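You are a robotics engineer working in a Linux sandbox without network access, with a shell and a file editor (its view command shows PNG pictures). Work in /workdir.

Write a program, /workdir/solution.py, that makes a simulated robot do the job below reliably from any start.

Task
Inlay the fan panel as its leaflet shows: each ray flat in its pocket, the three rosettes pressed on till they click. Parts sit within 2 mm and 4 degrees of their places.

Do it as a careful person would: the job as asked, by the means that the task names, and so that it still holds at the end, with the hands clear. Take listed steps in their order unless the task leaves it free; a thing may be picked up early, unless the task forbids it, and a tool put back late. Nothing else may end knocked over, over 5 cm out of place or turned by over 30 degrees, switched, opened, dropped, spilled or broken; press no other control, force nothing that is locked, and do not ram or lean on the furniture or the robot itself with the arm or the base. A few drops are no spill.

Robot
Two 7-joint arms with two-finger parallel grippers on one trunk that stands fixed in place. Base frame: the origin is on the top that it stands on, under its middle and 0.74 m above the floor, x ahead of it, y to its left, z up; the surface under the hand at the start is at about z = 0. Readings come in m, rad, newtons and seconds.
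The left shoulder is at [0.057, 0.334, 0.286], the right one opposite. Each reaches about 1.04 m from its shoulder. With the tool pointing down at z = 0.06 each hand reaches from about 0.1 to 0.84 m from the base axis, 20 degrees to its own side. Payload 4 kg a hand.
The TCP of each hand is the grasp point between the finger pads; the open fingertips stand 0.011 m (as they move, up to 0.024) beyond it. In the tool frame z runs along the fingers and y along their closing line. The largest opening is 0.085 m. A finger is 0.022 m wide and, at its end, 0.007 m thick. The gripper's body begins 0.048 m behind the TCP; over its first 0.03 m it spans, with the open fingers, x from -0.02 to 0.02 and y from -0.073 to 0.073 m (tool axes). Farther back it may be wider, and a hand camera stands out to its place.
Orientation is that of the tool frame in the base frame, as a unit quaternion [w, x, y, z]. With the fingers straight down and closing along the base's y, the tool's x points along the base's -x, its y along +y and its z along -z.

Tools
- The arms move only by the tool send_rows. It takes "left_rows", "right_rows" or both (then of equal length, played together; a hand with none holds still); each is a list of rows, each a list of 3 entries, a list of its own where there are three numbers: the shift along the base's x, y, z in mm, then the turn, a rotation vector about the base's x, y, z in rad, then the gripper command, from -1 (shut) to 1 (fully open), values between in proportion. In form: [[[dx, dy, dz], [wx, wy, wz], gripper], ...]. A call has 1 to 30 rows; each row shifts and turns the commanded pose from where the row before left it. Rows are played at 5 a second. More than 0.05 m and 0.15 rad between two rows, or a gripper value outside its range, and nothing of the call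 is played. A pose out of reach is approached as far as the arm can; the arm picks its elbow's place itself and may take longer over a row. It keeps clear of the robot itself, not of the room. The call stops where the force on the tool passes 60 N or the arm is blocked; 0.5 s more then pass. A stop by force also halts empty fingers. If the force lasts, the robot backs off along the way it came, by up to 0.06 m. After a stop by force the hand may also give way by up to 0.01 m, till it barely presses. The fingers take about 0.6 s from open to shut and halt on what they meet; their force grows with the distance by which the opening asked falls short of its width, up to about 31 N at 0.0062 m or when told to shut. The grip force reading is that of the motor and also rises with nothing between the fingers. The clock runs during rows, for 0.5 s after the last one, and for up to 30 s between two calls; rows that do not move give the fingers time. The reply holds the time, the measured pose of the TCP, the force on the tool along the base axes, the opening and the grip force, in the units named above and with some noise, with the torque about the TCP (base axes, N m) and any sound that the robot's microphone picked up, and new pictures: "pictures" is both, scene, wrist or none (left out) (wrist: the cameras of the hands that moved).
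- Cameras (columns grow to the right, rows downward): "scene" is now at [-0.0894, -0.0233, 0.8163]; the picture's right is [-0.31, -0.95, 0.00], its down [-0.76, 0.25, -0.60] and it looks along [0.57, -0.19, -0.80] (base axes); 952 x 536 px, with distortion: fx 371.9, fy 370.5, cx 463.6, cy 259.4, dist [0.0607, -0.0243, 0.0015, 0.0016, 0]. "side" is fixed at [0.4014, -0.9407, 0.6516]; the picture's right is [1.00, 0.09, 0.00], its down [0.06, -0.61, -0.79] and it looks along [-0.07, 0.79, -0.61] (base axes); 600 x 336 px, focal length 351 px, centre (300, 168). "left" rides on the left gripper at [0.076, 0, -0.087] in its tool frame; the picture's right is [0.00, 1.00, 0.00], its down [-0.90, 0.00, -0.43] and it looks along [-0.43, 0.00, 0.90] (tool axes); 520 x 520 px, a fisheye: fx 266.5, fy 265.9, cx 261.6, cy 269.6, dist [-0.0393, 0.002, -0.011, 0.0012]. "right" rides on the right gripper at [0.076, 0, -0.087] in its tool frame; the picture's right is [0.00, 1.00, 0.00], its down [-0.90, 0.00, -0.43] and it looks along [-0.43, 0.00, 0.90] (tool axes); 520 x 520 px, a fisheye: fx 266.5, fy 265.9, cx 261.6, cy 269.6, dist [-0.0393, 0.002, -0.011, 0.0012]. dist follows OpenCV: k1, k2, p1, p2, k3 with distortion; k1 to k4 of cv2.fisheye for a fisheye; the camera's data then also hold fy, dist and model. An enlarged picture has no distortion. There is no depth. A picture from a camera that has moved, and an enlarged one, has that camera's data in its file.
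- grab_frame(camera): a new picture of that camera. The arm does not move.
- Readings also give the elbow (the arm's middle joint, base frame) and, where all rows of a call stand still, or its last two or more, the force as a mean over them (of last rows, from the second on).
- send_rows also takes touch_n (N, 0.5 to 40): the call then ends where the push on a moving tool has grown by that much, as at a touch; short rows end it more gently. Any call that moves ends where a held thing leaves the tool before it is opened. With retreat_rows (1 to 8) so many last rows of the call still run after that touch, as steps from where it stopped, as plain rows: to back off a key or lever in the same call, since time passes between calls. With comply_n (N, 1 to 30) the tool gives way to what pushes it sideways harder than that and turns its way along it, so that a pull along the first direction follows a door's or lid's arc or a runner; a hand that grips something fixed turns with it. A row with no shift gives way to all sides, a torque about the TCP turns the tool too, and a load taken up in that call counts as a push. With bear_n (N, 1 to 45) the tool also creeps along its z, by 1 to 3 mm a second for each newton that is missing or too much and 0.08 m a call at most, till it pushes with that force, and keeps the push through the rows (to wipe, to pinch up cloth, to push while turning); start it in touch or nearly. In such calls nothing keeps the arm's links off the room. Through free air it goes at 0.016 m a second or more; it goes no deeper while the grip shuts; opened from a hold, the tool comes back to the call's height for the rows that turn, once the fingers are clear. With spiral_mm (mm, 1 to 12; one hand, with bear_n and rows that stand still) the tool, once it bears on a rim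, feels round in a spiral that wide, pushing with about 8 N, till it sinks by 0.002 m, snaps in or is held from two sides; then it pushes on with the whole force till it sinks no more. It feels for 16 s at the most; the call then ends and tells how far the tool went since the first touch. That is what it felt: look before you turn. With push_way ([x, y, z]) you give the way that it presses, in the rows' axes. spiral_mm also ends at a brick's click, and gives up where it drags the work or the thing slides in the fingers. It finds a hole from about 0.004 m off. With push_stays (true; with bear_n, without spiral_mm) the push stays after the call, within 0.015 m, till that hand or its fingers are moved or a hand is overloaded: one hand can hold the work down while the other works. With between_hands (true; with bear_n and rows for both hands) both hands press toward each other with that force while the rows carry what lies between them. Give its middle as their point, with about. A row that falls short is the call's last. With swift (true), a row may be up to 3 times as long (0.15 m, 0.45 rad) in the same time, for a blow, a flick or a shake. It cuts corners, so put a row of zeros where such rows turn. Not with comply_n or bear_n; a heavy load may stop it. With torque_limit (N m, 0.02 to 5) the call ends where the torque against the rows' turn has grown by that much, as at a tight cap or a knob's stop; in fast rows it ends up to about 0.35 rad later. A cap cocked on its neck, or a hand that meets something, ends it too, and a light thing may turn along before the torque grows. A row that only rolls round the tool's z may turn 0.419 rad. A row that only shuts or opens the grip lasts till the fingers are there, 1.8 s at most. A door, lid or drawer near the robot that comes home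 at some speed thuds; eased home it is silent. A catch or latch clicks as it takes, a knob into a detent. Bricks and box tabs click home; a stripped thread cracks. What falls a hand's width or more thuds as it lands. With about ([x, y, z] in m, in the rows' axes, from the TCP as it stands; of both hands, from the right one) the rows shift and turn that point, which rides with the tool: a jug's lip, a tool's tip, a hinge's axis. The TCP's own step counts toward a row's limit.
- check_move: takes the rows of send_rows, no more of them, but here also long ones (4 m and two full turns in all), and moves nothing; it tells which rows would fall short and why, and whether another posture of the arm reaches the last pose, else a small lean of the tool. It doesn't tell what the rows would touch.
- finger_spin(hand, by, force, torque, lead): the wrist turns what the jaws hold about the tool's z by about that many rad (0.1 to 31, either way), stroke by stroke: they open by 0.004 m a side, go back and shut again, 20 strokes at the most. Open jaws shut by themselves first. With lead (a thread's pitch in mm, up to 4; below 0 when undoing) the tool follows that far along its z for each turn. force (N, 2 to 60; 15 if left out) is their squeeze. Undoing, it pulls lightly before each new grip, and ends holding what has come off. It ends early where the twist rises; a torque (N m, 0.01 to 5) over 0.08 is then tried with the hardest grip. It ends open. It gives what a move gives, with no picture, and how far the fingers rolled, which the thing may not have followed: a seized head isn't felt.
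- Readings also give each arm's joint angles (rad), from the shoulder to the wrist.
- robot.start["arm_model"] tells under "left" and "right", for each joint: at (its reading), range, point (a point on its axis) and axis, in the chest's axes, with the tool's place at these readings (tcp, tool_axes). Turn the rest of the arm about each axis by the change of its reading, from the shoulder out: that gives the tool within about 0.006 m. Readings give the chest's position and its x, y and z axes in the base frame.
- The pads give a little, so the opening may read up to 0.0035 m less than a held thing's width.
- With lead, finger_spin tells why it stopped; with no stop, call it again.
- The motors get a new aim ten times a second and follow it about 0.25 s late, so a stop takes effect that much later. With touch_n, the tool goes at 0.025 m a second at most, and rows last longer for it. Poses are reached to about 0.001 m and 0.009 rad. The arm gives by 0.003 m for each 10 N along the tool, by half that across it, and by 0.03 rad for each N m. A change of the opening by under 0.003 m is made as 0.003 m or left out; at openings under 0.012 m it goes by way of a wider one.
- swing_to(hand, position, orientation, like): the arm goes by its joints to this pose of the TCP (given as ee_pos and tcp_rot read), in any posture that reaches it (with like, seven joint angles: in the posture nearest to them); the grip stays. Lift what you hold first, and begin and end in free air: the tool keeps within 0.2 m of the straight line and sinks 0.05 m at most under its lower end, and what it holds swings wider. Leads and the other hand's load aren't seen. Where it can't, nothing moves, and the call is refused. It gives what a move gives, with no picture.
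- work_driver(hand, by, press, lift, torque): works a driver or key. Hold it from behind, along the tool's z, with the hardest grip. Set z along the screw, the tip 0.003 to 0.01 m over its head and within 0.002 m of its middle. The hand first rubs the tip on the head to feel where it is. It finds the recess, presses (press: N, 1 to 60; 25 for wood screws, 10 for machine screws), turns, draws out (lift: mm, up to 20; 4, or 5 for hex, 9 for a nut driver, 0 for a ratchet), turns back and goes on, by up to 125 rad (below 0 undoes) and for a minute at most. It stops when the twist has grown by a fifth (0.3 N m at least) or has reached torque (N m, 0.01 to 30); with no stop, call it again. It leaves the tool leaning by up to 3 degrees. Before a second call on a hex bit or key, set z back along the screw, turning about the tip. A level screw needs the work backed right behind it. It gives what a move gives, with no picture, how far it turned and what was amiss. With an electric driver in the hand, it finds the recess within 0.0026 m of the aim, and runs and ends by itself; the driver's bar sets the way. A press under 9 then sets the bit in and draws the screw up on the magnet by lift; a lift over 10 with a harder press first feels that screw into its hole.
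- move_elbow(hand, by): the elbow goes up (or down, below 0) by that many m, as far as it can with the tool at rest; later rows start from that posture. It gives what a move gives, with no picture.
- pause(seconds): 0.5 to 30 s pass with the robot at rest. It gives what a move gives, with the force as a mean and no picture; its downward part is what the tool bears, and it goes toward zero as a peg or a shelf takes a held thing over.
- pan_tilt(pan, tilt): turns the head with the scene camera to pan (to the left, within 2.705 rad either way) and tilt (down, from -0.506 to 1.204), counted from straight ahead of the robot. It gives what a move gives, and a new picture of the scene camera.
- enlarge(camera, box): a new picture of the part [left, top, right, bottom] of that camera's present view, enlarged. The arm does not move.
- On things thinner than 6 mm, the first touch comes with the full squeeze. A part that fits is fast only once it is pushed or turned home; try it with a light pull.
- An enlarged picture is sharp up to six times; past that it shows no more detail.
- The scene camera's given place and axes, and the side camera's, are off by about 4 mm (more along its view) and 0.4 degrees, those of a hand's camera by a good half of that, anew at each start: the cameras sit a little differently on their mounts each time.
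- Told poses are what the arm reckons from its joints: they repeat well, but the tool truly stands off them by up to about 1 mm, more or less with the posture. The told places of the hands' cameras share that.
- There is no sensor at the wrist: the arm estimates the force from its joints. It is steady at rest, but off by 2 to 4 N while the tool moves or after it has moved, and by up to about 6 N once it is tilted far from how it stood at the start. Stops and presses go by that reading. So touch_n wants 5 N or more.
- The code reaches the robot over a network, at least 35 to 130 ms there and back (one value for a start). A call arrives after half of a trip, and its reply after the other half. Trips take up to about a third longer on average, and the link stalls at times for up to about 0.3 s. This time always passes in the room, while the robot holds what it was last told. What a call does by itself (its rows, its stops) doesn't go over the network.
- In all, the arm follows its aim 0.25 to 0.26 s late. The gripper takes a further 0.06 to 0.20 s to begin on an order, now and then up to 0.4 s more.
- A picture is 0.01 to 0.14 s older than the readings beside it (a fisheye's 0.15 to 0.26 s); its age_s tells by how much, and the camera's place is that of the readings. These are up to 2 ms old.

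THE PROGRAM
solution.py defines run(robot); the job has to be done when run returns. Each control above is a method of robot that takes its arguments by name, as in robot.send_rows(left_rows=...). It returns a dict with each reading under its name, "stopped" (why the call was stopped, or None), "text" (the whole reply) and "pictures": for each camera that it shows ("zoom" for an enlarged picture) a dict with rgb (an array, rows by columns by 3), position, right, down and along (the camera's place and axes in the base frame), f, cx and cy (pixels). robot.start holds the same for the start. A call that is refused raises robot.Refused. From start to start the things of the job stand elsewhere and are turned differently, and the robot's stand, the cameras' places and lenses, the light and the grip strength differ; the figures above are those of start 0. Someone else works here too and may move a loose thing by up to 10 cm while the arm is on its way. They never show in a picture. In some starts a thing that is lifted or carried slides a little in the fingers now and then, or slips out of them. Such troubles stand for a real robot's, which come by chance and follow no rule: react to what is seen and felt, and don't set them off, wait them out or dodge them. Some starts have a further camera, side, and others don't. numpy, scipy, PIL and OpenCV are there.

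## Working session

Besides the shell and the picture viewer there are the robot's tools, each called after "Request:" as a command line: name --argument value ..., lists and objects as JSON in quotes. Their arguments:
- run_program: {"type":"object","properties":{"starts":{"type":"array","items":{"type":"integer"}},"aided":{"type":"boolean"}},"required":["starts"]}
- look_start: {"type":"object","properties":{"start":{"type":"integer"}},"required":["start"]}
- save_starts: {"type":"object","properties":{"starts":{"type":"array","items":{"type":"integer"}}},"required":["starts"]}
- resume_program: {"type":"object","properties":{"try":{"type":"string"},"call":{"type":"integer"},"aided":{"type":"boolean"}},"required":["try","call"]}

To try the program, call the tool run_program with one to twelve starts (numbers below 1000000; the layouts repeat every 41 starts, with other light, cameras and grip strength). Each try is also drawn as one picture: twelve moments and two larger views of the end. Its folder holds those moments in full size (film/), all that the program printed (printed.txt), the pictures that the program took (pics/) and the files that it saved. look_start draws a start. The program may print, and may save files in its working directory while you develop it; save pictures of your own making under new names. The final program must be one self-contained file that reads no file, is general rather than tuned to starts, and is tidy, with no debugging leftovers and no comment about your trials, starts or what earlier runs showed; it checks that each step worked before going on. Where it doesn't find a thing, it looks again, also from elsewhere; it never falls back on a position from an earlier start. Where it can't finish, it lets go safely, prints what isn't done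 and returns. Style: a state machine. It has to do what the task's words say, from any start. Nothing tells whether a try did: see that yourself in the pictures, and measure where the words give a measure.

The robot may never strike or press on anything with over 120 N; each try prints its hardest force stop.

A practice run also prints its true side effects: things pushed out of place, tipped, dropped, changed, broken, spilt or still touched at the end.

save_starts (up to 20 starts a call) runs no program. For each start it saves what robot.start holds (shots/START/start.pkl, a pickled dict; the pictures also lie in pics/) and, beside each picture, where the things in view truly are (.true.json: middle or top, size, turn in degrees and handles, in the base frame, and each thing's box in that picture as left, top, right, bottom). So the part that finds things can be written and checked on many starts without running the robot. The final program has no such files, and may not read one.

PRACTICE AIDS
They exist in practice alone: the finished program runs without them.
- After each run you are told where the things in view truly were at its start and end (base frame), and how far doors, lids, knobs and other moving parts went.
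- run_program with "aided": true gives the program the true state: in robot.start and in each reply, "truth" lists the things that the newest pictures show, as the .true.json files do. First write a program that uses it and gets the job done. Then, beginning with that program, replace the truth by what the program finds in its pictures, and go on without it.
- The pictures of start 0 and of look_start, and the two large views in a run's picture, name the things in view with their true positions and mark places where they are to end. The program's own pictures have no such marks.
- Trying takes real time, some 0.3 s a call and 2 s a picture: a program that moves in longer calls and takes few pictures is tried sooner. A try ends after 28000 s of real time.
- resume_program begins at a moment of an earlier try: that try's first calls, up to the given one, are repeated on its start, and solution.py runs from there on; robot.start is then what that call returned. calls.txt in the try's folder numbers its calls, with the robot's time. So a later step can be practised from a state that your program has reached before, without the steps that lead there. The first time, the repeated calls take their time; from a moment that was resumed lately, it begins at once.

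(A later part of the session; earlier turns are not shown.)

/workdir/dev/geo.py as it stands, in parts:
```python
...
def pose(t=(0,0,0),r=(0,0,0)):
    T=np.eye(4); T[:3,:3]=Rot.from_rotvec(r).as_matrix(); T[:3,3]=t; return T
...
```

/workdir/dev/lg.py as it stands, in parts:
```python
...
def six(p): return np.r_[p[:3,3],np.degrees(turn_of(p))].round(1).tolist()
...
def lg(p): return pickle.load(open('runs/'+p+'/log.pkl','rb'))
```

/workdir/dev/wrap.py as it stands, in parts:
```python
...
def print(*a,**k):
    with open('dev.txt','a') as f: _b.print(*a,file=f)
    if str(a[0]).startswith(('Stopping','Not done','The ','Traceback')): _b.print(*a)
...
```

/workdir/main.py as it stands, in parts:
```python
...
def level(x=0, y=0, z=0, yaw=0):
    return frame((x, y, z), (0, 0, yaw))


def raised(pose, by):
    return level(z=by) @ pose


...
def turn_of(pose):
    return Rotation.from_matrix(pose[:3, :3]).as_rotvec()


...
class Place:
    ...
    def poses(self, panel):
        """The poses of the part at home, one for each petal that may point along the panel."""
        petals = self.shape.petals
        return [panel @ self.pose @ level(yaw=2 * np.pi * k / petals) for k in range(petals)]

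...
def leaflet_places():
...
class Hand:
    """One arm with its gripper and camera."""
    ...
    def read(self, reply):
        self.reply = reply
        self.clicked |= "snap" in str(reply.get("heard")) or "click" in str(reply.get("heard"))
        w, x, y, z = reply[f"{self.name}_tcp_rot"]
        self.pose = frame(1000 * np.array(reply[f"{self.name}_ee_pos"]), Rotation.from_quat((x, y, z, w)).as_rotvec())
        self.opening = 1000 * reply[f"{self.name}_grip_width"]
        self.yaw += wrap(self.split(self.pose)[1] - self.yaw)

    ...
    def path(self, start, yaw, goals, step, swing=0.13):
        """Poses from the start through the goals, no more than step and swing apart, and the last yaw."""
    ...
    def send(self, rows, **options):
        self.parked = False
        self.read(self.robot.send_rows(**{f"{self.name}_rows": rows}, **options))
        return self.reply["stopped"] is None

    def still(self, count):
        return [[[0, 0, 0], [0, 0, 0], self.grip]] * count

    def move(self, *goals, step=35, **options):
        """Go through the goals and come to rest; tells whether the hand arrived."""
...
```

```bash
cd /workdir && sed -n 800,1200p main.py; cat mk.sh; cat dev/wrap.py
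```

```text
        if distance < 25 and angle < 0.3:
            return [goal]
        up, over = (raised(pose, max(floor - pose[2, 3], 0)) for pose in (start, goal))
        goals = [up] + hand.route(up, yaw, over, self.leaflet, load) + [goal]
        return [pose for before, pose in zip([start] + goals, goals) if max(gap(before, pose)) > 0.01]

    def look_pose(self, hand, x, y, z=LOOK_Z, yaw=0.0):
        """A pose from which the hand's camera looks down on (x, y), or as near to that as it reaches."""
        pose = level(x, y, z, yaw) @ level(x=10) @ DOWN
        for _ in range(40):
            if hand.reaches(pose):
                break
            outward = (put(pose, WRIST) - hand.shoulder) * (1, 1, 0)
            pose = frame(outward / norm(outward) * (10 if norm(outward) < 400 else -10)) @ pose
        return pose

    def park(self, hand):
        if not hand.parked:
            self.travel(hand, level(380, 520 * hand.side, PARK_Z, np.clip(hand.yaw * hand.side, 1, 4) * hand.side) @ DOWN)
            hand.parked = True

    def make_way_for(self, hand):
        for other in self.hands:
            if other is not hand:
                self.park(other)

    def inlaid(self):
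        return [place for place in self.places if place.filled]

    def sight_panel(self, hand, in_the_way):
        """The panel's pose as the hand sees it past these solids, or None if it has gone from its place."""
        view = hand.wide_view()
        view.hide(in_the_way)
        panel, support = fit_panel(view, level(*self.panel[:2, 3], 0, yaw_of(self.panel)), self.inlaid())
        return panel if support > 0.7 else None

    def search_panel(self, hands):
        """Look for the panel from one place after another."""
        for hand in hands:
            spots = [None] + [(x, y * hand.side) for y in (50, 220) for x in (330, 450)]
            for spot in spots:
                if spot is not None:
                    self.make_way_for(hand)
                    self.travel(hand, self.look_pose(hand, *spot, PARK_Z, 0.4 * hand.side))
                panel = find_panel(hand.wide_view(), self.inlaid())
                if panel is not None:
                    self.panel = panel
                    return
        raise Stuck("the panel is not to be seen")

    def wanted(self):
        """The empty places of the leaflet's present step."""
        empty = [place for place in self.places if not place.filled]
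        return [place for place in empty if place.step == min(other.step for other in empty)]

    def note_parts(self, hand):
        """Add what the hand's camera shows now to the loose parts."""
        kinds = {(place.shape, place.wood): None for place in self.places if not place.filled}
        for part in find_parts(hand.wide_view(), kinds, hand.oak, self.panel):
            middle = part.pose[:3, 3]
            if any(place.filled and place.shape is part.shape and place.miss(self.panel, part.pose)[0] < 15
                   for place in self.places):
                continue
            same = [other for other in self.loose if norm(other.pose[:2, 3] - middle[:2]) < 22]
            if all(part.support > other.support for other in same):
                self.loose = [other for other in self.loose if other not in same] + [part]

    def strain(self, hand, pose, load=None):
        """The cost of a tool pose low over the work: infinite out of reach, high in a tight spot."""
        if not (hand.reaches(pose) and hand.reaches(raised(pose, HOVER))):
            return np.inf
        room = clearance([pose], self.leaflet, load)
        return 30 * max(hand.winding(pose)[1] - 2.3, 0) ** 2 + 1.5 * max(15 - room, 0)

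    def plans(self, parts, places):
        """The ways to bring one of the parts to one of the places, the easiest first."""
        plans = []
        for hand in self.hands:
            for part in parts:
                across = hand.side * (part.pose[1, 3] - put(self.panel, PANEL_MIDDLE)[1]) < -150
                for lean, grip in part.shape.grips():
                    pick = part.pose @ grip
                    cost = self.strain(hand, pick) + abs(lean) + 0.5 * max(-lean, 0) + 7 * across
                    cost += 2 * (part.shape is RAY and grip[0, 0] > 0) + 0.3 * abs(hand.winding(pick)[0] - hand.yaw)
                    for place in places if cost < 60 else ():
                        for petal, home in enumerate(place.poses(self.panel)):
                            turn = abs(hand.winding(home @ grip)[0] - hand.winding(pick)[0])
                            total = cost + self.strain(hand, home @ grip) + turn
                            if total < 80:
                                plans.append(Plan(hand, part, place, grip, petal, total))
        return sorted(plans, key=lambda plan: plan.cost)

    def first_workable(self, plans):
        """The first plan whose whole way the arm can follow, or None."""
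        refused = []
        for plan in plans:
            hand = plan.hand
            if any(other.hand is hand and gap(other.pick, plan.pick)[1] < 0.05 and other.part is plan.part
                   and gap(other.home(self.panel), plan.home(self.panel))[1] < 1.2 for other in refused):
                continue
            self.make_way_for(hand)
            goals = self.way(hand, hand.pose, hand.yaw, raised(plan.pick, HOVER), 105) + [plan.pick]
            yaw = hand.path(hand.pose, hand.yaw, goals, 400, 0.8)[1]
            end = plan.home(self.panel) @ plan.grip
            goals += self.way(hand, plan.pick, yaw, end, CARRY_Z + plan.grip[2, 3], self.load(plan))
            if hand.can_follow(goals):
                return plan
            refused.append(plan)
            if len(refused) == 30:
                break
        return None

    @staticmethod
    def load(plan):
        """The held part's outline in the tool's frame."""
        return put(inv(plan.grip), layers((plan.part.shape.outline, 5)))

    def sight_held(self):
        """Measure how the part sits in the fingers; tells whether it is still there."""
        plan = self.plan
        hand, shape = plan.hand, plan.part.shape
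        if hand.opening < 8:
            return False
        view = hand.close_view(shape, plan.held, 7)
        pose, support = fit_part(view, shape, plan.held, HELD)
        if support > 0.55:
            plan.grip = inv(pose) @ hand.pose
        return support > 0.55

    def release(self):
        """Open the fingers just clear of the handle and rise."""
        hand = self.plan.hand
        hand.open_to(max(hand.opening, self.plan.part.shape.width) + 7)
        self.holding = False
        hand.move(raised(hand.pose, 16), raised(hand.pose, HOVER), step=12)

    def set_down(self):
        """Put the held part down on whatever is under it."""
        hand = self.plan.hand
        underside = self.plan.held[2, 3]
        hand.move(raised(hand.pose, -max(underside, 0)), step=4, touch_n=6)
        self.plan.part.pose = self.plan.held
        self.release()

    def let_go(self):
        if self.holding:
            self.set_down()
        for hand in self.hands:
            self.park(hand)

    # ---- states

    def find_panel(self):
        self.search_panel(self.hands)
        return self.calibrate_cameras

    def calibrate_cameras(self):
        """Each hand sights the panel from three sides, which tells how its camera sits on its mount."""
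        for hand in self.hands:
            self.make_way_for(hand)
            for _ in range(3):
                x, y, _ = put(self.panel, PANEL_MIDDLE)
                views, sightings = [], []
                for aside, z, yaw in ((0, LOOK_Z, 0.4), (110, 170, 1.6), (0, LOOK_Z, 3.1)):
                    self.travel(hand, self.look_pose(hand, x, y + aside * hand.side, z, yaw * hand.side))
                    views.append(hand.wide_view())
                    panel, support = fit_panel(views[-1], self.panel, (), (20, 20, 8, 0.02, 0.02, 0.1), (8, 6, 4, 2, 2))
                    if support < 0.75:
                        self.search_panel([hand])
                        break
                    sightings.append((views[-1].told, views[-1].inverse @ panel))
                else:
                    error, panel, misfit = calibrate(sightings)
                    if misfit < 1.5:
                        break
            else:
                raise Stuck(f"the {hand.name} camera's views of the panel disagree")
            hand.camera_error, self.panel = error, panel
            spots = views[0].pixels(put(panel, layers((inset(PANEL_OUTLINE[:61], 7)[2:-2], PANEL_TOP))))
            columns, rows = np.rint(spots[views[0].pick(views[0].clear, spots) > 0]).astype(int).T
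            hand.oak = np.median(tones(views[0].rgb[rows, columns]), 0)
            if self.leaflet is None:
                self.leaflet = find_leaflet(views, hand.oak)
        return self.survey

    def survey(self):
        """Look over both sides of the panel, and over the panel itself if that is not enough."""
        self.searches += 1
        if self.searches > 4:
            raise Stuck(f"no part for the {self.wanted()[0].name} is in sight and in reach")
        self.loose = []
        _, middle, _ = put(self.panel, PANEL_MIDDLE)
        for hand in sorted(self.hands, key=lambda hand: hand.parked):
            self.make_way_for(hand)
            hand.open_to(85)
            spots = [(300, 360), (460, 360)]
            if self.searches > 1:
                spots = [(330, 60), (470, 130), (480, 440), (300, 480), (250, 250)]
            for x, aside in spots:
                yaw = hand.side * (0.3 if self.searches < 3 else 1.2 * (self.searches - 2))
                self.travel(hand, self.look_pose(hand, x, middle + aside * hand.side, yaw=yaw))
                self.note_parts(hand)
        return self.choose

    def choose(self):
        """Pick the part, place, hand and grip for the next move of the leaflet's present step."""
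        places = self.wanted()
        if not places:
            return None
        parts = [part for part in self.loose if (part.shape, part.wood) == (places[0].shape, places[0].wood)]
        self.plan = self.first_workable(self.plans(parts, places))
        if self.plan is None:
            return self.survey
        self.plan.place.attempts += 1
        if self.plan.place.attempts > MOST_ATTEMPTS:
            raise Stuck(f"the {self.plan.place.name} won't go home")
        return self.approach

    def approach(self):
        """Hover over the part and measure it, till hand and part agree."""
        for _ in range(4):
            plan = self.plan
            hand, part = plan.hand, plan.part
            hand.grip = (part.shape.width + 18) / 42.5 - 1
            if not self.travel(hand, raised(plan.pick, HOVER)):
                return self.choose
            view = hand.close_view(part.shape, part.pose, 14)
            pose, support = fit_part(view, part.shape, part.pose, LYING)
            if support < 0.6 or wood_at(view, part.shape, pose, hand.oak) != part.wood:
                return self.look_around
            distance, angle = gap(part.pose, pose)
            part.pose = pose
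            if distance < 6 and angle < 0.09 and hand.can_follow([plan.pick]):
                return self.grasp
            self.plan = self.first_workable(self.plans([part], [plan.place]))
            if self.plan is None:
                self.loose.remove(part)
                return self.choose
        return self.choose

    def look_around(self):
        """The part is not where it was thought to be: look over that neighbourhood again."""
        hand, part = self.plan.hand, self.plan.part
        x, y = part.pose[:2, 3]
        self.loose = [other for other in self.loose if other is not part]
        hand.grip = 1.0
        self.travel(hand, self.look_pose(hand, x, y, yaw=hand.yaw))
        self.note_parts(hand)
        return self.choose

    def grasp(self):
        plan = self.plan
        hand, shape = plan.hand, plan.part.shape
        hand.move(raised(plan.pick, 15), step=15)
        hand.move(plan.pick, step=5, touch_n=8)
        if gap(hand.pose, plan.pick)[0] < 3:
            hand.open_to(0)
            self.holding = True
            if abs(hand.opening - shape.width) < 4 and self.sight_held():
                return self.carry
        self.release()
        return self.approach

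    def carry(self):
        """Bring the part over its place."""
        plan = self.plan
        hand, home = plan.hand, plan.home(self.panel)
        goal = raised(home, CARRY_Z - home[2, 3]) @ plan.grip
        arrived = self.travel(hand, goal, self.load(plan))
        if not self.sight_held():
            return self.lost
        if not arrived:
            self.set_down()
            return self.choose
        return self.align

    def lost(self):
        """The part has left the fingers, or can't be made out in them."""
        hand = self.plan.hand
        self.plan.part.pose = self.plan.held
        if hand.opening > 8:
            self.set_down()
        self.holding = False
        return self.look_around

    def align(self):
        """Measure the panel from over the place, bring the part just over it, and see that nothing shifted."""
        plan = self.plan
        hand, shape = plan.hand, plan.part.shape
        panel = self.sight_panel(hand, shape.solids(plan.held))
        if panel is None:
            return self.refind_panel
        self.panel = panel
        home = plan.home(panel)
        if shape.apart(plan.held, home) > 6:
            return self.retry
        goal = raised(home, shape.entry + 4)
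        hand.move(raised(goal, 8) @ plan.grip, goal @ plan.grip, step=12)
        grip = plan.grip
        if not self.sight_held():
            return self.lost
        panel = self.sight_panel(hand, shape.solids(plan.held))
        shifted = shape.apart(plan.held, hand.pose @ inv(grip)) > 1.2 or gap(grip, plan.grip)[1] > 0.06
        if shifted or panel is None or shape.apart(plan.home(panel), home) > 4:
            return self.retry
        return self.lay_in if shape is RAY else self.press_on

    def refind_panel(self):
        hand = self.plan.hand
        hand.move(raised(hand.pose, 100))
        self.search_panel([hand])
        return self.carry

    def lower(self, force):
        """Lower the held part to its home till it meets this force; gives the height that is left."""
        plan = self.plan
        hand, goal = plan.hand, plan.home(self.panel) @ plan.grip
        over = raised(goal, plan.part.shape.entry + 2)
        for _ in range(3):
            hand.move(over, step=4)
            if plan.part.shape.apart(plan.held, over @ inv(plan.grip)) < 0.5:
                break
        hand.move(raised(goal, -0.5), step=3, touch_n=force)
        return hand.pose[2, 3] - goal[2, 3]

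    def lay_in(self):
        """Lower the ray onto the floor of its pocket."""
        if self.lower(12) > 3:
            return self.retry
        self.release()
        return self.check

    def press_on(self):
        """Set the rosette on its peg and press till it clicks."""
        hand = self.plan.hand
        hand.clicked = False
        if self.lower(10) > 5:
            return self.retry
        for force in (30, 44):
            if not hand.clicked:
                hand.send(hand.still(6), bear_n=force, push_way=[0, 0, -1])
        if not hand.clicked:
            return self.retry
        self.release()
        return self.check

    def retry(self):
        """Rise and come to the place anew."""
        plan = self.plan
        plan.place.attempts += 1
        if plan.place.attempts > MOST_ATTEMPTS:
            raise Stuck(f"the {plan.place.name} won't go home")
        plan.hand.move(raised(plan.hand.pose, max(CARRY_Z - plan.held[2, 3], 0)), step=10)
        return self.carry

    def check(self):
        """See from straight above whether the part that was let go sits in its place."""
        plan = self.plan
        hand, part, place = plan.hand, plan.part, plan.place
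        part.pose = plan.home(self.panel)
        aside = (part.pose - hand.pose @ hand.mount)[:3, 3] * (1, 1, 0)
        hand.move(frame(aside * max(1 - 30 / norm(aside), 0)) @ hand.pose)
        panel = self.sight_panel(hand, part.shape.solids(part.pose))
        if panel is None:
            self.search_panel([hand])
            self.travel(hand, raised(plan.home(self.panel) @ plan.grip, HOVER))
            return self.check
        self.panel, part.pose = panel, plan.home(panel)
        view = hand.close_view(part.shape, part.pose, 8)
        if part.shape is RAY:
            place.filled = (outline_miss(view, RAY, part.pose) < 1.45
                            and wood_at(view, RAY, part.pose, hand.oak) == part.wood)
        else:
            place.filled = True
            sideways, upward, angle = place.miss(panel, fit_part(view, part.shape, part.pose, HELD)[0])
            if max(sideways, upward) > 2 or angle > np.radians(4):
                print(f"The {place.name} has clicked, but looks out of true.")
        if place.filled:
            self.loose.remove(part)
            self.searches = 0
        return self.choose


def run(robot):
    Job(robot).run()
#!/bin/sh
cat main.py dev/wrap.py > solution.py; python3 -c "import solution"


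# ---- development only
import pickle as _pk, time as _tm, traceback as _tb
_LOG=[]; _STATE=['']
import builtins as _b
def print(*a,**k):
    with open('dev.txt','a') as f: _b.print(*a,file=f)
    if str(a[0]).startswith(('Stopping','Not done','The ','Traceback')): _b.print(*a)
def _draw(view,edges,pose,label):
    im=view.rgb.copy(); im[view.clear==0]=(im[view.clear==0]*0.8).astype(np.uint8)+np.array([0,0,40],np.uint8)
    if pose is not None:
        s=edges(view,pose); at=view.pixels(put(pose,s['point'] if s.dtype.names else s)); ok=view.pick(view.clear,at)>0
        for u,v in at[ok]: cv2.circle(im,(int(u*8),int(v*8)),6,(0,255,0),-1,cv2.LINE_AA,3)
    cv2.putText(im,label,(5,20),0,0.6,(255,255,0),2)
    return im
def _note(kind,view,edges,guess,pose,support):
    n=len(_LOG); cv2.imwrite(f'fit_{n:03d}_{_STATE[0]}.jpg',_draw(view,edges,pose,f'{n} {_STATE[0]} {kind} {support:.2f}')[...,::-1],[1,88])
    lens={k:v for k,v in view.lens.items() if k!='rgb'}
    _LOG.append(dict(kind=kind,state=_STATE[0],png=cv2.imencode('.png',view.rgb)[1],clear=cv2.imencode('.png',view.clear)[1],lens=lens,cam=view.pose,guess=guess,pose=pose,support=support,hand=view._hand))
    return n
_vi=View.__init__
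def _vinit(s,picture,hand):
    _vi(s,picture,hand); s._hand=dict(name=hand.name,pose=hand.pose.copy(),opening=hand.opening,error=hand.camera_error,oak=hand.oak,truth=hand.reply.get('truth'))
View.__init__=_vinit
def _six(p): return np.r_[p[:3,3],np.degrees(turn_of(p))].round(1).tolist()
_fp=fit_part
def fit_part(view,shape,guess,spread):
    pose,sup=_fp(view,shape,guess,spread)
    n=_note(shape.name,view,shape.edges,guess,pose,sup)
    print(f'    #{n} {shape.name} sup {sup:.2f} moved',_six(inv(guess)@pose),'at',pose[:3,3].round(1),'yaw %.1f tilt %.1f'%(np.degrees(yaw_of(pose)),np.degrees(tilt_of(pose))),'w %.1f'%view._hand['opening'])
    return pose,sup
_fl=fit_panel
_quiet=[False]
def fit_panel(view,guess,inlaid=(),*a,**k):
    pose,sup=_fl(view,guess,inlaid,*a,**k)
    if _quiet[0]: return pose,sup
    n=_note('panel',view,partial(panel_edges,inlaid=inlaid),guess,pose,sup); _LOG[-1]['inlaid']=[p.name for p in inlaid]
    print(f'    #{n} panel sup {sup:.2f}',_six(pose))
    return pose,sup
_fnd=find_panel
def find_panel(view,inlaid):
    _quiet[0]=True; pose=_fnd(view,inlaid); _quiet[0]=False
    n=_note('findpanel',view,partial(panel_edges,inlaid=inlaid),None,pose,0); print(f'    #{n} find panel',None if pose is None else _six(pose))
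    return pose
_mv=Hand.move
def _move(s,*goals,**k):
    ok=_mv(s,*goals,**k)
    if not ok or _STATE[0] in('lay_in','press_on'): print('      move',ok,(s.pose-goals[-1])[:3,3].round(1),np.degrees(turn_of(s.pose@inv(goals[-1]))).round(1), '' if ok else ('to',goals[-1][:3,3].round(),s.reply[s.name+'_joint angles']))
    return ok
Hand.move=_move
_fps=find_parts
def find_parts(view,kinds,oak,*a):
    parts=_fps(view,kinds,oak,*a)
    n=_note('wide',view,lambda v,p:np.vstack([np.zeros((1,3))]+[put(q.pose,q.shape.edges(v,q.pose)['point']) for q in parts]),None,np.eye(4),0)
    print(f'    #{n} parts',[(q.wood[0]+q.shape.name[0],*q.pose[:2,3].round().astype(int).tolist(),round(float(q.support),2)) for q in parts])
    return parts
_wa=wood_at
def wood_at(view,shape,pose,oak):
    w=_wa(view,shape,pose,oak)
    if view.lens.get('model')!='fisheye':
        spots=np.vstack([layers((shape.outline*share,10)) for share in (0.2,0.35,0.5,0.65,0.8)]); px=view.pixels(put(pose,spots))
        c,r=np.rint(px[view.pick(view.clear,px)>0]).astype(int).T
        if len(c): print('      tone',w,(tones(np.median(view.rgb[r,c],0))-oak).round(2))
    return w
_om=outline_miss
def outline_miss(view,shape,pose):
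    m=_om(view,shape,pose); n=_note(shape.name,view,shape.edges,pose,pose,m); print(f'    #{n} {shape.name} miss {m:.2f}'); return m
_cal=calibrate
def calibrate(s):
    e,p,m=_cal(s); print('    calib',np.r_[e[:3,3],np.degrees(turn_of(e))].round(2),_six(p),round(m,2)); return e,p,m
_send=Hand.send
def _snd(s,rows,**k):
    ok=_send(s,rows,**k); r=s.reply
    if not ok or k or r.get('heard') or 'short' in r['text']: print('    send',s.name[0],k,'->',r['stopped'] and r['stopped'][:110],s.pose[:3,3].round(1),'F',np.round(r[s.name+'_wrist_force'],1),{a:b for a,b in r.items() if 'sound' in a or 'heard' in a})
    if 'short' in r['text']: print(r['text'][:300])
    return ok
Hand.send=_snd
def _wrap(name):
    f=getattr(Job,name)
    def g(s,*a,**k):
        _STATE[0]=name; p=s.plan
        print(f'[{max(h.reply["t"] for h in s.hands):.0f}] {name}',(f'{p.hand.name} {p.place.name} cost {p.cost:.0f} from {p.part.pose[:3,3].round()} lean {np.degrees(norm(Hand.split(p.pick)[0])):.0f}' if name=='approach' else f'leaflet {s.leaflet}' if name=='survey' else ''),flush=True)
        return f(s,*a,**k)
    g.__name__=name; setattr(Job,name,g)
import inspect as _in
_src=None
for _n in list(Job.__dict__)[list(Job.__dict__).index('find_panel'):]:
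    if callable(Job.__dict__[_n]) and not _n.startswith('_') and _n!='lower': _wrap(_n)
def run(robot):
    try:
        job=Job(robot); job.run()
        print('PANEL',_six(job.panel))
    except Exception: print(_tb.format_exc())
    finally: _pk.dump(_LOG,open('log.pkl','wb'))
```

```bash
cd /workdir && ls runs runs/011_start4 | head -60; grep -v "^left_\|^right_\|^t:\|^chest\|^head" runs/011_start4/dev.txt | cut -c1-260 | head -150
```

```text
runs:
004_start0
005_start0
006_start0
007_start0
008_start0
009_start0
010_start0
011_start1
011_start2
011_start3
011_start4

runs/011_start4:
calls.txt
dev.txt
film
film.png
fit_000_find_panel.jpg
fit_001_calibrate_cameras.jpg
fit_002_calibrate_cameras.jpg
fit_003_calibrate_cameras.jpg
fit_004_calibrate_cameras.jpg
fit_005_calibrate_cameras.jpg
fit_006_calibrate_cameras.jpg
fit_007_survey.jpg
fit_008_survey.jpg
fit_009_survey.jpg
fit_010_survey.jpg
fit_011_approach.jpg
fit_012_grasp.jpg
fit_013_carry.jpg
fit_014_align.jpg
fit_015_align.jpg
fit_016_align.jpg
fit_017_carry.jpg
fit_018_align.jpg
fit_019_align.jpg
fit_020_align.jpg
fit_021_carry.jpg
fit_022_align.jpg
fit_023_align.jpg
fit_024_align.jpg
fit_025_carry.jpg
fit_026_align.jpg
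fit_027_align.jpg
fit_028_align.jpg
fit_029_carry.jpg
fit_030_align.jpg
fit_031_align.jpg
fit_032_align.jpg
fit_033_carry.jpg
fit_034_align.jpg
fit_035_align.jpg
fit_036_align.jpg
fit_037_carry.jpg
fit_038_align.jpg
fit_039_align.jpg
fit_040_align.jpg
log.pkl
[0] find_panel 
    #0 find panel [248.2, 55.8, -5.9, -0.1, -0.3, -87.9]
[0] calibrate_cameras 
    #1 panel sup 0.98 [247.6, 55.2, -5.3, -0.4, -0.1, -87.9]
    #2 panel sup 0.99 [245.5, 56.0, -6.1, -0.3, -0.2, -87.9]
    #3 panel sup 0.96 [244.7, 59.8, -5.9, 0.2, -0.2, -87.8]
    calib [ 0.88  1.19 -5.87  0.09  0.27 -0.31] [246.6, 57.5, 0.0, 0.0, 0.0, -87.5] 0.69
    #4 panel sup 0.98 [248.6, 55.2, -2.7, -0.2, -0.3, -87.6]
    send l {} -> None [314.3  72.9 235.3] F [ 1.3  0.1 -0.7] {}
      move False [   8.  -107.2   65.3] [ -0.3  -0.  -64. ] ('to', array([306., 180., 170.]), [1.573, 1.271, 2.229, 1.895, -1.019, 2.053, -3.061])
    #5 panel sup 0.97 [248.9, 55.7, -3.3, -0.1, -0.3, -87.6]
    send l {} -> None [314.6  74.2 234.8] F [-0.1  0.2 -1.9] {}
      move False [18.  13.6 -5.2] [  -0.2   -0.2 -150. ] ('to', array([297.,  61., 240.]), [1.571, 1.269, 2.227, 1.899, -1.019, 2.049, -3.058])
    #6 panel sup 0.99 [248.6, 55.4, -2.8, -0.1, -0.2, -87.7]
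    calib [ 1.14 -0.54 -3.4  -0.02  0.27  0.04] [245.9, 57.0, 0.0, 0.0, 0.0, -87.5] 0.4
[22] survey leaflet [467.975  46.675   0.   ]
    #7 parts [('wr', 423, 341, 0.89), ('wr', 303, 341, 0.98), ('wr', 303, 340, 0.98), ('lr', 243, 340, 0.99), ('cr', 183, 340, 0.93), ('ws', 293, 461, 0.99), ('ws', 179, 448, 0.98)]
    #8 parts [('wr', 304, 340, 0.9), ('wr', 423, 340, 0.96), ('lr', 363, 339, 0.99), ('lr', 245, 339, 0.74), ('ws', 293, 460, 0.97)]
    #9 parts [('wr', 334, -233, 0.95), ('lr', 447, -279, 0.83), ('lr', 193, -232, 1.0), ('cr', 264, -232, 0.99), ('cl', 318, -403, 0.99)]
    #10 parts [('wr', 334, -234, 0.89), ('wr', 334, -234, 0.88), ('lr', 445, -279, 0.99), ('cr', 263, -233, 0.84), ('cl', 317, -404, 1.0)]
[42] choose 
[45] approach right walnut ray in pocket 9 cost 3 from [ 334. -233.    8.] lean 1
    #11 ray sup 0.84 moved [-0.3, -0.9, 0.4, 1.1, -2.0, 0.3] at [ 334.6 -233.1    8. ] yaw 90.2 tilt 1.6 w 38.4
      tone walnut [-0.8   0.06 -0.28]
[48] grasp 
    send r {'touch_n': 8} -> None [ 334.2 -216.5   45.1] F [0.7 2.1 0. ] {}
    #12 ray sup 0.79 moved [0.5, -1.1, -0.2, -0.6, -0.5, -0.2] at [ 334.4 -233.6    8.4] yaw 89.9 tilt 1.8 w 19.0
[53] carry 
    #13 ray sup 0.86 moved [0.3, -0.0, 0.2, 0.4, 1.9, 0.1] at [258.3 155.8  62.2] yaw 83.1 tilt 1.7 w 19.0
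[58] align 
    #14 panel sup 0.95 [247.8, 57.3, 0.0, 0.0, 0.0, -87.4]
    #15 ray sup 0.90 moved [0.1, -0.2, 0.3, -0.7, -0.1, 0.0] at [261.3 156.8  31.8] yaw 82.1 tilt 0.7 w 19.0
    #16 panel sup 0.99 [247.6, 57.5, -0.0, -0.0, 0.0, -87.4]
[59] lay_in 
      move True [ 1.1  0.5 -0.5] [-0.1 -0.2  0. ] 
      move True [0.1 0.  0.5] [0.4 0.4 0.1] 
    send r {'touch_n': 12} -> stopped in row 5 (right hand): the force on the tool changed by as much as was asked; the commanded pose now l [262.3 172.3  62.4] F [0.9 0.9 0.7] {}
      move False [ 0.3 -0.1  6.1] [0.5 0.1 0.1] ('to', array([262., 172.,  56.]), [1.456, 0.831, 0.492, 1.52, -0.501, 0.895, 0.658])
[63] retry 
[65] carry 
    #17 ray sup 0.82 moved [-0.2, 0.6, 0.4, 2.0, 0.7, -0.0] at [258.2 155.2  62. ] yaw 82.6 tilt 2.2 w 19.0
[66] align 
    #18 panel sup 0.95 [247.6, 57.4, -0.0, -0.0, 0.0, -87.4]
    #19 ray sup 0.91 moved [0.1, -0.1, 0.3, -0.6, -0.2, 0.0] at [261.  156.1  30.8] yaw 82.6 tilt 0.5 w 19.0
    #20 panel sup 0.99 [247.8, 57.4, 0.0, 0.0, 0.0, -87.4]
[68] lay_in 
      move True [ 1.2  0.5 -0.2] [ 0.2 -0.  -0.1] 
      move True [ 0.1  0.6 -0.1] [ 0.2 -0.  -0.1] 
      move True [ 0.3 -0.5 -0.2] [-0.3 -0.   0.1] 
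    send r {'touch_n': 12} -> None [261.2 172.3  62.6] F [-0.5 -2.9  9.7] {}
      move False [-0.1 -0.1  7. ] [-0.1  0.1  0.3] ('to', array([261., 172.,  56.]), [1.478, 0.827, 0.504, 1.531, -0.485, 0.878, 0.637])
[73] retry 
      move False [-0.8  0.3 -6.3] [ 0.2 -0.1 -0.2] ('to', array([261., 172.,  98.]), [1.489, 0.78, 0.517, 1.513, -0.452, 0.932, 0.609])
[74] carry 
    #21 ray sup 0.79 moved [-0.2, 0.2, -0.5, 0.8, 0.1, -0.0] at [259.2 155.4  61.5] yaw 82.6 tilt 0.9 w 19.0
[75] align 
    #22 panel sup 0.95 [247.8, 57.4, -0.0, -0.0, 0.0, -87.4]
    #23 ray sup 0.90 moved [0.2, -0.1, 0.4, -0.5, -0.2, 0.0] at [260.8 155.8  31.5] yaw 82.5 tilt 0.5 w 19.0
    #24 panel sup 0.99 [248.1, 57.4, 0.0, 0.0, 0.0, -87.4]
[77] lay_in 
      move True [0.9 0.4 0.2] [ 0.3 -0.5 -0.1] 
      move True [ 0.4  0.8 -0.5] [-0.3  0.4  0. ] 
      move True [ 0.5 -0.3  0.5] [ 0.4 -0.1  0.1] 
    send r {'touch_n': 12} -> stopped in row 5 (right hand): the force on the tool changed by as much as was asked; the commanded pose now l [261.8 172.3  62.6] F [-1.  -0.1  1.9] {}
      move False [ 0.4 -0.   6.9] [0.2 0.  0.1] ('to', array([261., 172.,  56.]), [1.482, 0.826, 0.504, 1.536, -0.482, 0.869, 0.634])
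[82] retry 
[84] carry 
    #25 ray sup 0.83 moved [-0.2, 0.1, -0.3, 0.6, 0.3, 0.0] at [259.8 155.8  61.9] yaw 82.7 tilt 0.7 w 19.0
[85] align 
    #26 panel sup 0.95 [247.7, 57.4, 0.0, -0.0, 0.0, -87.4]
    #27 ray sup 0.89 moved [0.2, -0.2, 0.4, -0.8, -0.3, 0.0] at [260.3 155.4  31.6] yaw 82.8 tilt 0.9 w 19.0
    #28 panel sup 0.99 [247.9, 57.2, 0.0, 0.0, 0.0, -87.4]
[87] lay_in 
      move True [1.4 0.5 0.4] [ 0.2 -0.2 -0.3] 
      move True [ 0.2  0.6 -0.9] [0.2 0.1 0.1] 
      move True [-0.2 -0.3  0.6] [0.2 0.1 0.1] 
    send r {'touch_n': 12} -> stopped in row 5 (right hand): the force on the tool changed by as much as was asked; the commanded pose now l [261.2 172.6  62.7] F [-0.6  1.4 -0.7] {}
      move False [-0.3  0.3  7. ] [-0.  -0.1  0.2] ('to', array([261., 172.,  56.]), [1.478, 0.826, 0.497, 1.532, -0.476, 0.871, 0.63])
[92] retry 
[93] carry 
    #29 ray sup 0.79 moved [-0.1, 0.2, -0.4, 0.8, 0.2, -0.0] at [258.8 156.1  62. ] yaw 82.7 tilt 0.9 w 19.0
[94] align 
    #30 panel sup 0.95 [247.5, 57.4, -0.0, -0.0, 0.0, -87.4]
    #31 ray sup 0.91 moved [0.2, -0.3, 0.6, -1.2, -0.3, 0.1] at [260.4 155.7  31.8] yaw 82.4 tilt 1.1 w 19.0
    #32 panel sup 0.99 [247.9, 57.5, 0.0, 0.0, 0.0, -87.4]
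[96] lay_in 
      move True [ 1.2  1.1 -0.3] [-0.  -0.2 -0.1] 
      move True [ 1.  -0.9  0.4] [-0.   0.3  0.4] 
      move True [-0.4  0.3 -0.8] [-0.  -0.2 -0.1] 
    send r {'touch_n': 12} -> stopped in row 4 (right hand): the force on the tool changed by as much as was asked; the commanded pose now l [261.  172.8  62.4] F [ 0.9 -0.2  0. ] {}
      move False [-0.3  0.5  7. ] [ 0.1  0.2 -0.1] ('to', array([261., 172.,  55.]), [1.473, 0.827, 0.499, 1.529, -0.485, 0.878, 0.632])
[101] retry 
[102] carry 
    #33 ray sup 0.84 moved [-0.2, 0.3, -0.6, 1.6, 0.3, -0.1] at [258.4 156.2  62.2] yaw 82.4 tilt 1.7 w 19.0
[104] align 
    #34 panel sup 0.95 [247.8, 57.5, 0.0, 0.0, 0.0, -87.4]
    #35 ray sup 0.88 moved [0.1, -0.1, 0.2, -0.7, -0.1, -0.0] at [261.2 155.9  30.6] yaw 82.8 tilt 0.8 w 19.0
    #36 panel sup 0.99 [247.7, 57.5, 0.0, 0.0, 0.0, -87.4]
[106] lay_in 
      move True [1.  0.8 0.2] [-0.   0.  -0.1] 
      move True [ 0.2 -0.2 -0. ] [-0.   0.  -0.1] 
    send r {'touch_n': 12} -> stopped in row 5 (right hand): the force on the tool changed by as much as was asked; the commanded pose now l [261.7 172.3  62.6] F [1.  1.1 0.1] {}
      move False [ 0.6 -0.   6.7] [-0.1  0.5 -0.1] ('to', array([261., 172.,  56.]), [1.478, 0.824, 0.497, 1.538, -0.476, 0.866, 0.625])
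[110] retry 
[111] carry 
    #37 ray sup 0.82 moved [-0.1, 0.2, -0.2, 0.8, 0.1, 0.0] at [258.5 155.5  62.3] yaw 82.5 tilt 1.2 w 19.0
[112] align 
    #38 panel sup 0.97 [247.8, 57.4, -0.0, -0.0, 0.0, -87.4]
    #39 ray sup 0.91 moved [0.2, -0.2, 0.4, -1.1, -0.2, 0.1] at [260.8 156.   31. ] yaw 82.5 tilt 1.3 w 19.0
    #40 panel sup 0.99 [247.9, 57.3, 0.0, 0.0, 0.0, -87.4]
[114] lay_in 
      move True [ 1.7  0.8 -0. ] [ 0.2 -0.1  0.1] 
      move True [-1.   0.3 -0.1] [ 0.3 -0.2  0.1] 
      move True [ 0.4 -0.6 -0.3] [-0.2  0.3  0.1] 
    send r {'touch_n': 12} -> stopped in row 5 (right hand): the force on the tool changed by as much as was asked; the commanded pose now l [261.9 171.9  62.5] F [0.9 0.3 1. ] {}
      move False [ 0.5 -0.4  6.9] [0.  0.2 0.1] ('to', array([261., 172.,  56.]), [1.464, 0.82, 0.475, 1.536, -0.454, 0.86, 0.611])
[119] retry 
Stopping: the walnut ray in pocket 9 won't go home
    send r {'touch_n': 6} -> stopped in row 3 (right hand): the force on the tool changed by as much as was asked; the commanded pose now l [262.  171.9  62.4] F [1.  0.1 0.6] {}
      move False [ 0.1  0.  26.2] [-0. -0.  0.] ('to', array([262., 172.,  36.]), [1.463, 0.819, 0.471, 1.536, -0.452, 0.859, 0.609])
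Not done: walnut ray in pocket 1, lime ray in pocket 2, cherry ray in pocket 3, lime ray in pocket 4, walnut ray in pocket 5, lime ray in pocket 6, cherry ray in pocket 7, lime ray in pocket 8, walnut ray in pocket 9, large rosette, right small rosette, left s
PANEL [247.8, 57.4, -0.0, -0.0, 0.0, -87.4]
```

```bash
cd /workdir && ls dev; cat dev/lg.py; cat dev/show.py; cat dev/t_fit.py; cat runs/011_start4/printed.txt; ls runs/011_start4 | grep -v fit_
```

```text
col.py
e1.py
e2.py
e3.py
geo.py
gpanel.py
gray.py
gros.py
lg.py
lib0.py
main_v1.py
show.py
t_col.py
t_fit.py
t_mask.py
t_start.py
wrap.py
x.py
import sys,glob; sys.path.insert(0,'/workdir')
from tools import *
from main import *
import main as M
def log(n): return pickle.load(open(glob.glob(f'runs/{n:03d}_*')[0]+'/log.pkl','rb'))
def mkview(e):
    v=View.__new__(View); v.lens=dict(e['lens']); v.rgb=cv2.imdecode(e['png'],1); v.lens['rgb']=v.rgb
    v.clear=cv2.imdecode(e['clear'],0); v.pose=e['cam']; v.inverse=inv(v.pose); v.told=camera_pose(v.lens)
    v.colours=cv2.GaussianBlur(v.rgb.astype(np.float32) @ OPPONENT.T, (0, 0), 0.8)
    v.hues = cv2.GaussianBlur(np.ascontiguousarray(tones(v.rgb)[..., 1:]), (0, 0), 1.1)
    return v
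def six(p): return np.r_[p[:3,3],np.degrees(turn_of(p))].round(1).tolist()
def draw(view,edges,pose,s=1):
    im=cv2.resize(view.rgb,None,fx=s,fy=s,interpolation=cv2.INTER_CUBIC)
    S=edges(view,pose); at=view.pixels(put(pose,S['point'])); ok=view.pick(view.clear,at)>0
    for (u,v),w in zip(((at+.5)*s-.5)[ok],S['weight'][ok]): cv2.circle(im,(int(u*8),int(v*8)),7,(0,255,0) if w>.5 else (0,160,255),-1,cv2.LINE_AA,3)
    return im
SH={s.name:s for s in (RAY,LARGE,SMALL)}
def lg(p): return pickle.load(open('runs/'+p+'/log.pkl','rb'))
import sys,glob; sys.path.insert(0,'/workdir')
from tools import *
run=glob.glob(f'runs/{int(sys.argv[1]):03d}_*')[0] if sys.argv[1].isdigit() else sys.argv[1]
ims=[cv2.imread(glob.glob(f'{run}/fit_{int(n):03d}_*')[0])[...,::-1] for n in sys.argv[2:]]
sheet(ims,min(3,len(ims)),'v.png',(520,520),['']*len(ims))
from lg import *
import time
for r in map(int,sys.argv[1:]):
  L=log(r); prev=None
  for n,e in enumerate(L):
    if e['kind'] in SH and e['state']!='check':
        v=mkview(e); sh=SH[e['kind']]; t=time.time()
        if e['state']=='approach':
            p,s=fit_part(v,sh,e['guess'],LYING); prev=None
            print(f"\n{n} {sh.name[:5]} loose z {p[2,3]:.1f} tilt {np.degrees(tilt_of(p)):.1f} s {s:.2f}",end=' | '); last=p
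        else:
            H=e['hand']['pose']; g=last if prev is None else H@prev
            p,s=fit_part(v,sh,g,HELD); cur=inv(H)@p
            d=six(inv(g)@p); print(f"{n}:{s:.2f}",d if prev is not None else f'z {p[2,3]:.1f} t {np.degrees(tilt_of(p)):.1f}',end=' '); prev=cur
    elif e['kind'] in SH: print(f"\n   {n} miss {outline_miss(mkview(e),SH[e['kind']],e['guess']):.2f}",end='')
Stopping: the walnut ray in pocket 9 won't go home
Not done: walnut ray in pocket 1, lime ray in pocket 2, cherry ray in pocket 3, lime ray in pocket 4, walnut ray in pocket 5, lime ray in pocket 6, cherry ray in pocket 7, lime ray in pocket 8, walnut ray in pocket 9, large rosette, right small rosette, left small rosette
calls.txt
dev.txt
film
film.png
log.pkl
pics
printed.txt
solution.py
```

```bash
cd /workdir && head -60 runs/011_start4/calls.txt | cut -c1-170; python3 - <<'E'
import sys; sys.path.insert(0,'dev')
from lg import *
L=lg('011_start4')
for n in (15,16,19):
    e=L[n]; print(n,e['kind'],six(e['pose']),six(e['hand']['pose']))
    for t in e['hand']['truth'] or []:
        if 'panel' in t['name'] or 'walnut' in t['name']: print('   ',t)
E
```

```text
1 0.1 s grab_frame
2 4.0 s send_rows
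3 5.6 s send_rows
4 5.7 s grab_frame
5 8.7 s send_rows
6 8.8 s grab_frame
7 12.1 s send_rows
8 12.2 s grab_frame
9 16.7 s send_rows
10 20.4 s send_rows
11 20.5 s grab_frame
12 21.4 s send_rows
13 21.5 s grab_frame
14 22.5 s send_rows
15 22.6 s grab_frame
16 24.0 s send_rows
17 26.7 s send_rows
18 26.8 s grab_frame
19 29.6 s send_rows
20 29.7 s grab_frame
21 32.8 s send_rows
22 33.9 s send_rows
23 39.1 s send_rows
24 39.2 s grab_frame
25 41.7 s send_rows
26 41.8 s grab_frame
27 45.0 s send_rows
28 45.1 s check_move
29 45.1 s check_move
30 48.5 s send_rows
31 48.6 s enlarge
32 49.3 s check_move
33 50.5 s send_rows
34 52.0 s send_rows
35 53.4 s send_rows
36 53.5 s enlarge
37 57.6 s send_rows
38 57.6 s enlarge
39 57.9 s grab_frame
40 59.3 s send_rows
41 59.4 s enlarge
42 59.6 s grab_frame
43 60.7 s send_rows
44 61.7 s send_rows
45 63.3 s send_rows
46 64.9 s send_rows
47 65.8 s send_rows
48 65.9 s enlarge
49 66.4 s grab_frame
50 67.9 s send_rows
51 68.0 s enlarge
52 68.2 s grab_frame
53 69.2 s send_rows
54 70.2 s send_rows
55 71.2 s send_rows
56 72.7 s send_rows
57 74.3 s send_rows
58 75.3 s send_rows
59 75.3 s enlarge
60 75.8 s grab_frame
15 ray [261.3, 156.8, 31.8, -0.6, -0.5, 82.1] [262.2, 173.1, 68.5, -134.9, -117.7, -1.4]
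    {'name': 'fan panel', 'centre': [0.309, 0.06, 0.021], 'size': [0.368, 0.226, 0.042], 'yaw': -88.0, 'tilt': 0, 'foot_top_z': [0.0, 0.042]}
    {'name': 'walnut ray', 'centre': [0.305, 0.34, 0.021], 'size': [0.125, 0.044, 0.023], 'yaw': -90.0, 'tilt': 0, 'foot_top_z': [0.009, 0.032]}
    {'name': 'walnut ray', 'centre': [0.261, 0.157, 0.044], 'size': [0.125, 0.044, 0.023], 'yaw': 82.0, 'tilt': 1, 'foot_top_z': [0.032, 0.056]}
    {'name': 'walnut ray', 'centre': [0.425, 0.34, 0.021], 'size': [0.125, 0.044, 0.023], 'yaw': -90.0, 'tilt': 0, 'foot_top_z': [0.009, 0.032]}
16 panel [247.6, 57.5, -0.0, -0.0, 0.0, -87.4] [262.2, 173.1, 68.5, -134.9, -117.7, -1.4]
    {'name': 'fan panel', 'centre': [0.309, 0.06, 0.021], 'size': [0.368, 0.226, 0.042], 'yaw': -88.0, 'tilt': 0, 'foot_top_z': [0.0, 0.042]}
    {'name': 'walnut ray', 'centre': [0.305, 0.34, 0.021], 'size': [0.125, 0.044, 0.023], 'yaw': -90.0, 'tilt': 0, 'foot_top_z': [0.009, 0.032]}
    {'name': 'walnut ray', 'centre': [0.261, 0.157, 0.044], 'size': [0.125, 0.044, 0.023], 'yaw': 82.0, 'tilt': 1, 'foot_top_z': [0.032, 0.056]}
    {'name': 'walnut ray', 'centre': [0.425, 0.34, 0.021], 'size': [0.125, 0.044, 0.023], 'yaw': -90.0, 'tilt': 0, 'foot_top_z': [0.009, 0.032]}
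19 ray [261.0, 156.1, 30.8, -0.3, -0.5, 82.6] [261.5, 172.1, 67.0, -134.7, -118.6, -3.4]
    {'name': 'fan panel', 'centre': [0.309, 0.06, 0.021], 'size': [0.368, 0.226, 0.042], 'yaw': -88.0, 'tilt': 0, 'foot_top_z': [0.0, 0.042]}
    {'name': 'walnut ray', 'centre': [0.305, 0.34, 0.021], 'size': [0.125, 0.044, 0.023], 'yaw': -90.0, 'tilt': 0, 'foot_top_z': [0.009, 0.032]}
    {'name': 'walnut ray', 'centre': [0.261, 0.156, 0.042], 'size': [0.125, 0.044, 0.023], 'yaw': 82.0, 'tilt': 0, 'foot_top_z': [0.03, 0.054]}
    {'name': 'walnut ray', 'centre': [0.425, 0.34, 0.021], 'size': [0.125, 0.044, 0.023], 'yaw': -90.0, 'tilt': 0, 'foot_top_z': [0.009, 0.032]}
```

```bash
cd /workdir && python3 - <<'E'
import sys; sys.path.insert(0,'dev')
from lg import *
L=lg('011_start4')
grip=inv(L[15]['pose'])@L[15]['hand']['pose']; panel=L[14]['pose']
src=open('main.py').read()+f'''

def run(robot):
    grip=np.array({grip.tolist()}); panel=np.array({panel.tolist()})
    home=leaflet_places()[8].poses(panel)[0]
    h=Hand(robot,'right'); h.grip=-1.0
    rng=np.random.default_rng(0)
    offs=[(0,y) for y in (0,0.5,1,1.5,2,-0.5,-1,-1.5,-2)]+[(x,0) for x in (0.5,1,1.5,2,-0.5,-1,-1.5,-2)]+[(x,y) for x in (-1,1) for y in (-1,1)]
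    for dx,dy in offs:
        g=home@level(dx,dy)@grip
        h.move(raised(g,10),step=4); h.move(raised(g,10),step=4)
        a=inv(home)@h.pose@inv(grip)
        h.send([[[0,0,-2],[0,0,0],-1]]*4+h.still(1),touch_n=7)
        b=inv(home)@h.pose@inv(grip)
        print(dx,dy,'before',a[:3,3].round(1),np.degrees(turn_of(a)).round(1),'after',b[:3,3].round(1),np.degrees(turn_of(b)).round(1),np.round(h.reply['right_wrist_force'],1),bool(h.reply['stopped']))
        h.move(raised(h.pose,10-b[2,3]),step=4)
'''
open('solution.py','w').write(src)
E
```

```text
(no output)
```

Request:
resume_program --try "011_start4" --call 44 --aided true

```text
start 4: the program ran to its end; ended at 158 s after 85 calls; force stops 0; side effects: sun ray4 is still touched; picture: runs/012_start4/film.png
truly, at the start (base frame, m): fan panel middle [0.309, 0.06, 0.021], turned -88.0 degrees; walnut ray middle [0.305, 0.34, 0.021], turned -90.0 degrees; lime ray middle [0.195, -0.233, 0.021], turned 90.0 degrees; cherry ray middle [0.185, 0.34, 0.021], turned -90.0 degrees; lime ray middle [0.365, 0.34, 0.021], turned 90.0 degrees; walnut ray middle [0.335, -0.233, 0.021], turned 90.0 degrees; lime ray middle [0.447, -0.28, 0.021], turned -118.0 degrees; cherry ray middle [0.265, -0.233, 0.021], turned -90.0 degrees; lime ray middle [0.245, 0.34, 0.021], turned 90.0 degrees; walnut ray middle [0.425, 0.34, 0.021], turned -90.0 degrees; large rosette middle [0.319, -0.402, 0.02], turned -93.0 degrees; small rosette middle [0.182, 0.447, 0.02], turned -162.0 degrees; small rosette middle [0.295, 0.46, 0.02], turned -90.0 degrees; fan panel leaflet middle [0.57, 0.05, 0.133], turned -90.0 degrees; duster middle [0.507, 0.592, 0.018], its own corners [[0.566, 0.649, 0.003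], [0.609, 0.572, 0.007], [0.37, 0.54, 0.001], [0.538, 0.665, 0.009]], 31% lying open; orange t-shirt middle [0.241, 0.627, 0.043], its own corners (two of the hem, then the upper outer ends) [[0.25, 0.533, 0.004], [0.224, 0.637, 0.002], [0.369, 0.547, 0.011], [0.175, 0.562, 0.001]], the middle of its top edge [0.274, 0.737, 0.004], 12% lying open
truly, at the end (base frame, m): fan panel middle [0.309, 0.06, 0.021], turned -88.0 degrees; walnut ray middle [0.305, 0.34, 0.021], turned -90.0 degrees; lime ray middle [0.195, -0.233, 0.021], turned 90.0 degrees; cherry ray middle [0.185, 0.34, 0.021], turned -90.0 degrees; lime ray middle [0.365, 0.34, 0.021], turned 90.0 degrees; walnut ray middle [0.259, 0.158, 0.043], turned 82.0 degrees; lime ray middle [0.447, -0.28, 0.021], turned -118.0 degrees; cherry ray middle [0.265, -0.233, 0.021], turned -90.0 degrees; lime ray middle [0.245, 0.34, 0.021], turned 90.0 degrees; walnut ray middle [0.425, 0.34, 0.021], turned -90.0 degrees; large rosette middle [0.319, -0.402, 0.02], turned -93.0 degrees; small rosette middle [0.182, 0.447, 0.02], turned -162.0 degrees; small rosette middle [0.295, 0.46, 0.02], turned -90.0 degrees; ray board middle [0.305, 0.385, 0.005], turned -90.0 degrees; orange t-shirt middle [0.241, 0.627, 0.043], its own corners (two of the hem, then the upper outer ends) [[0.25, 0.533, 0.004], [0.224, 0.637, 0.002], [0.369, 0.547, 0.011], [0.175, 0.562, 0.001]], the middle of its top edge [0.274, 0.737, 0.004], 12% lying open; duster middle [0.507, 0.592, 0.018], its own corners [[0.566, 0.649, 0.003], [0.609, 0.572, 0.007], [0.37, 0.54, 0.001], [0.538, 0.665, 0.009]], 31% lying open
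0 0 before [-0.5 -0.2 10.2] [-0.2 -0.1  0. ] after [-0.3 -0.4  6.4] [-0.2  0.   0. ] [-0.1  0.1  1.1] True
0 0.5 before [-0.5  0.5 10.2] [0.2 0.2 0. ] after [0.8 0.7 6.4] [0.4 0.2 0. ] [-0.3  1.   0.4] True
0 1 before [-0.3  1.2 10.2] [-0.1 -0.   0. ] after [0.2 0.7 6. ] [-0.1 -0.   0. ] [0.5 0.3 0.7] True
0 1.5 before [-0.2  2.2  9.9] [-0.1 -0.   0. ] after [0.1 2.4 6.2] [-0.1 -0.   0. ] [-0.1  0.7  0.8] True
0 2 before [-0.6  0.9  9.9] [-0.1 -0.   0. ] after [-0.   1.3  6.1] [-0.1 -0.   0. ] [-0.2  0.4  1.2] True
0 -0.5 before [0.1 0.1 9.8] [-0.1 -0.   0. ] after [-0.5  0.   6.2] [-0.1 -0.   0. ] [1.6 0.2 0.8] True
0 -1 before [-0.3 -0.9 10.1] [-0.1 -0.   0. ] after [ 0.8 -1.7  1.6] [-0.1 -0.   0. ] [1.2 1.8 0. ] False
0 -1.5 before [ 0.4 -1.5 10.5] [-0.1 -0.   0. ] after [ 0.7 -1.6  2.7] [-0.1 -0.   0. ] [ 0.6  0.3 -0.7] False
0 -2 before [-0.7 -2.  10.6] [-0.1 -0.   0. ] after [ 0.1 -1.8  3.2] [-0.1  0.1  0. ] [0.7 0.2 2.8] False
0.5 0 before [ 0.6 -0.5 10.6] [-0.1 -0.   0. ] after [0.7 0.5 6. ] [ 0.1 -0.2  0.1] [0.5 0.4 0.5] True
1 0 before [0.5 0.2 9.6] [-0.1  0.3  0. ] after [0.4 0.5 6.1] [-0.1  0.3  0. ] [0.8 0.6 0.7] True
1.5 0 before [ 1.3  0.4 10.2] [-0.1  0.3  0. ] after [1.8 0.3 6.4] [-0.1  0.1  0. ] [1.4 0.9 2.3] True
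2 0 before [ 2.9  0.9 10.1] [-0.1 -0.2  0.1] after [2.7 0.8 6.1] [ 0.  -0.3  0. ] [1.3 0.2 2.3] True
-0.5 0 before [-0.8 -0.3  9.9] [-0.1  0.3  0. ] after [-0.4 -0.4  6.1] [0.1 0.1 0.1] [-0.8 -1.1  0.8] True
-1 0 before [-1.5  0.1  9.7] [0.2 0.2 0. ] after [-0.9 -0.3  6. ] [0.1 0.1 0.1] [-0.2 -0.7  1. ] True
-1.5 0 before [-1.1 -0.1 10.6] [0.1 0.1 0.1] after [-1.6 -0.5  6.2] [0.1 0.1 0.1] [ 0.6 -0.8  0.8] True
-2 0 before [-2.3  0.4 10. ] [0.1 0.1 0.1] after [-2.2 -0.1  6.1] [0.  0.  0.1] [ 1.6 -1.  -0.6] True
-1 -1 before [-1.  -0.8 10.7] [0.  0.  0.1] after [-0.7 -0.8  6. ] [0.1 0.1 0.1] [-0.7 -0.1  0.9] True
-1 1 before [-1.   1.6 10. ] [0.1 0.1 0.1] after [-0.6  1.6  6.1] [0.1 0.1 0.1] [1.  0.6 0.8] True
1 -1 before [ 0.5 -1.2 10.3] [0.1 0.1 0.1] after [ 1.  -1.5  2.5] [0. 0. 0.] [ 2.  -0.1  0. ] False
1 1 before [1.2 0.9 9.1] [ 0.2 -0.1 -0.2] after [1.8 0.5 6.2] [ 0.1 -0.2 -0.2] [0.7 0.6 1.1] True
```

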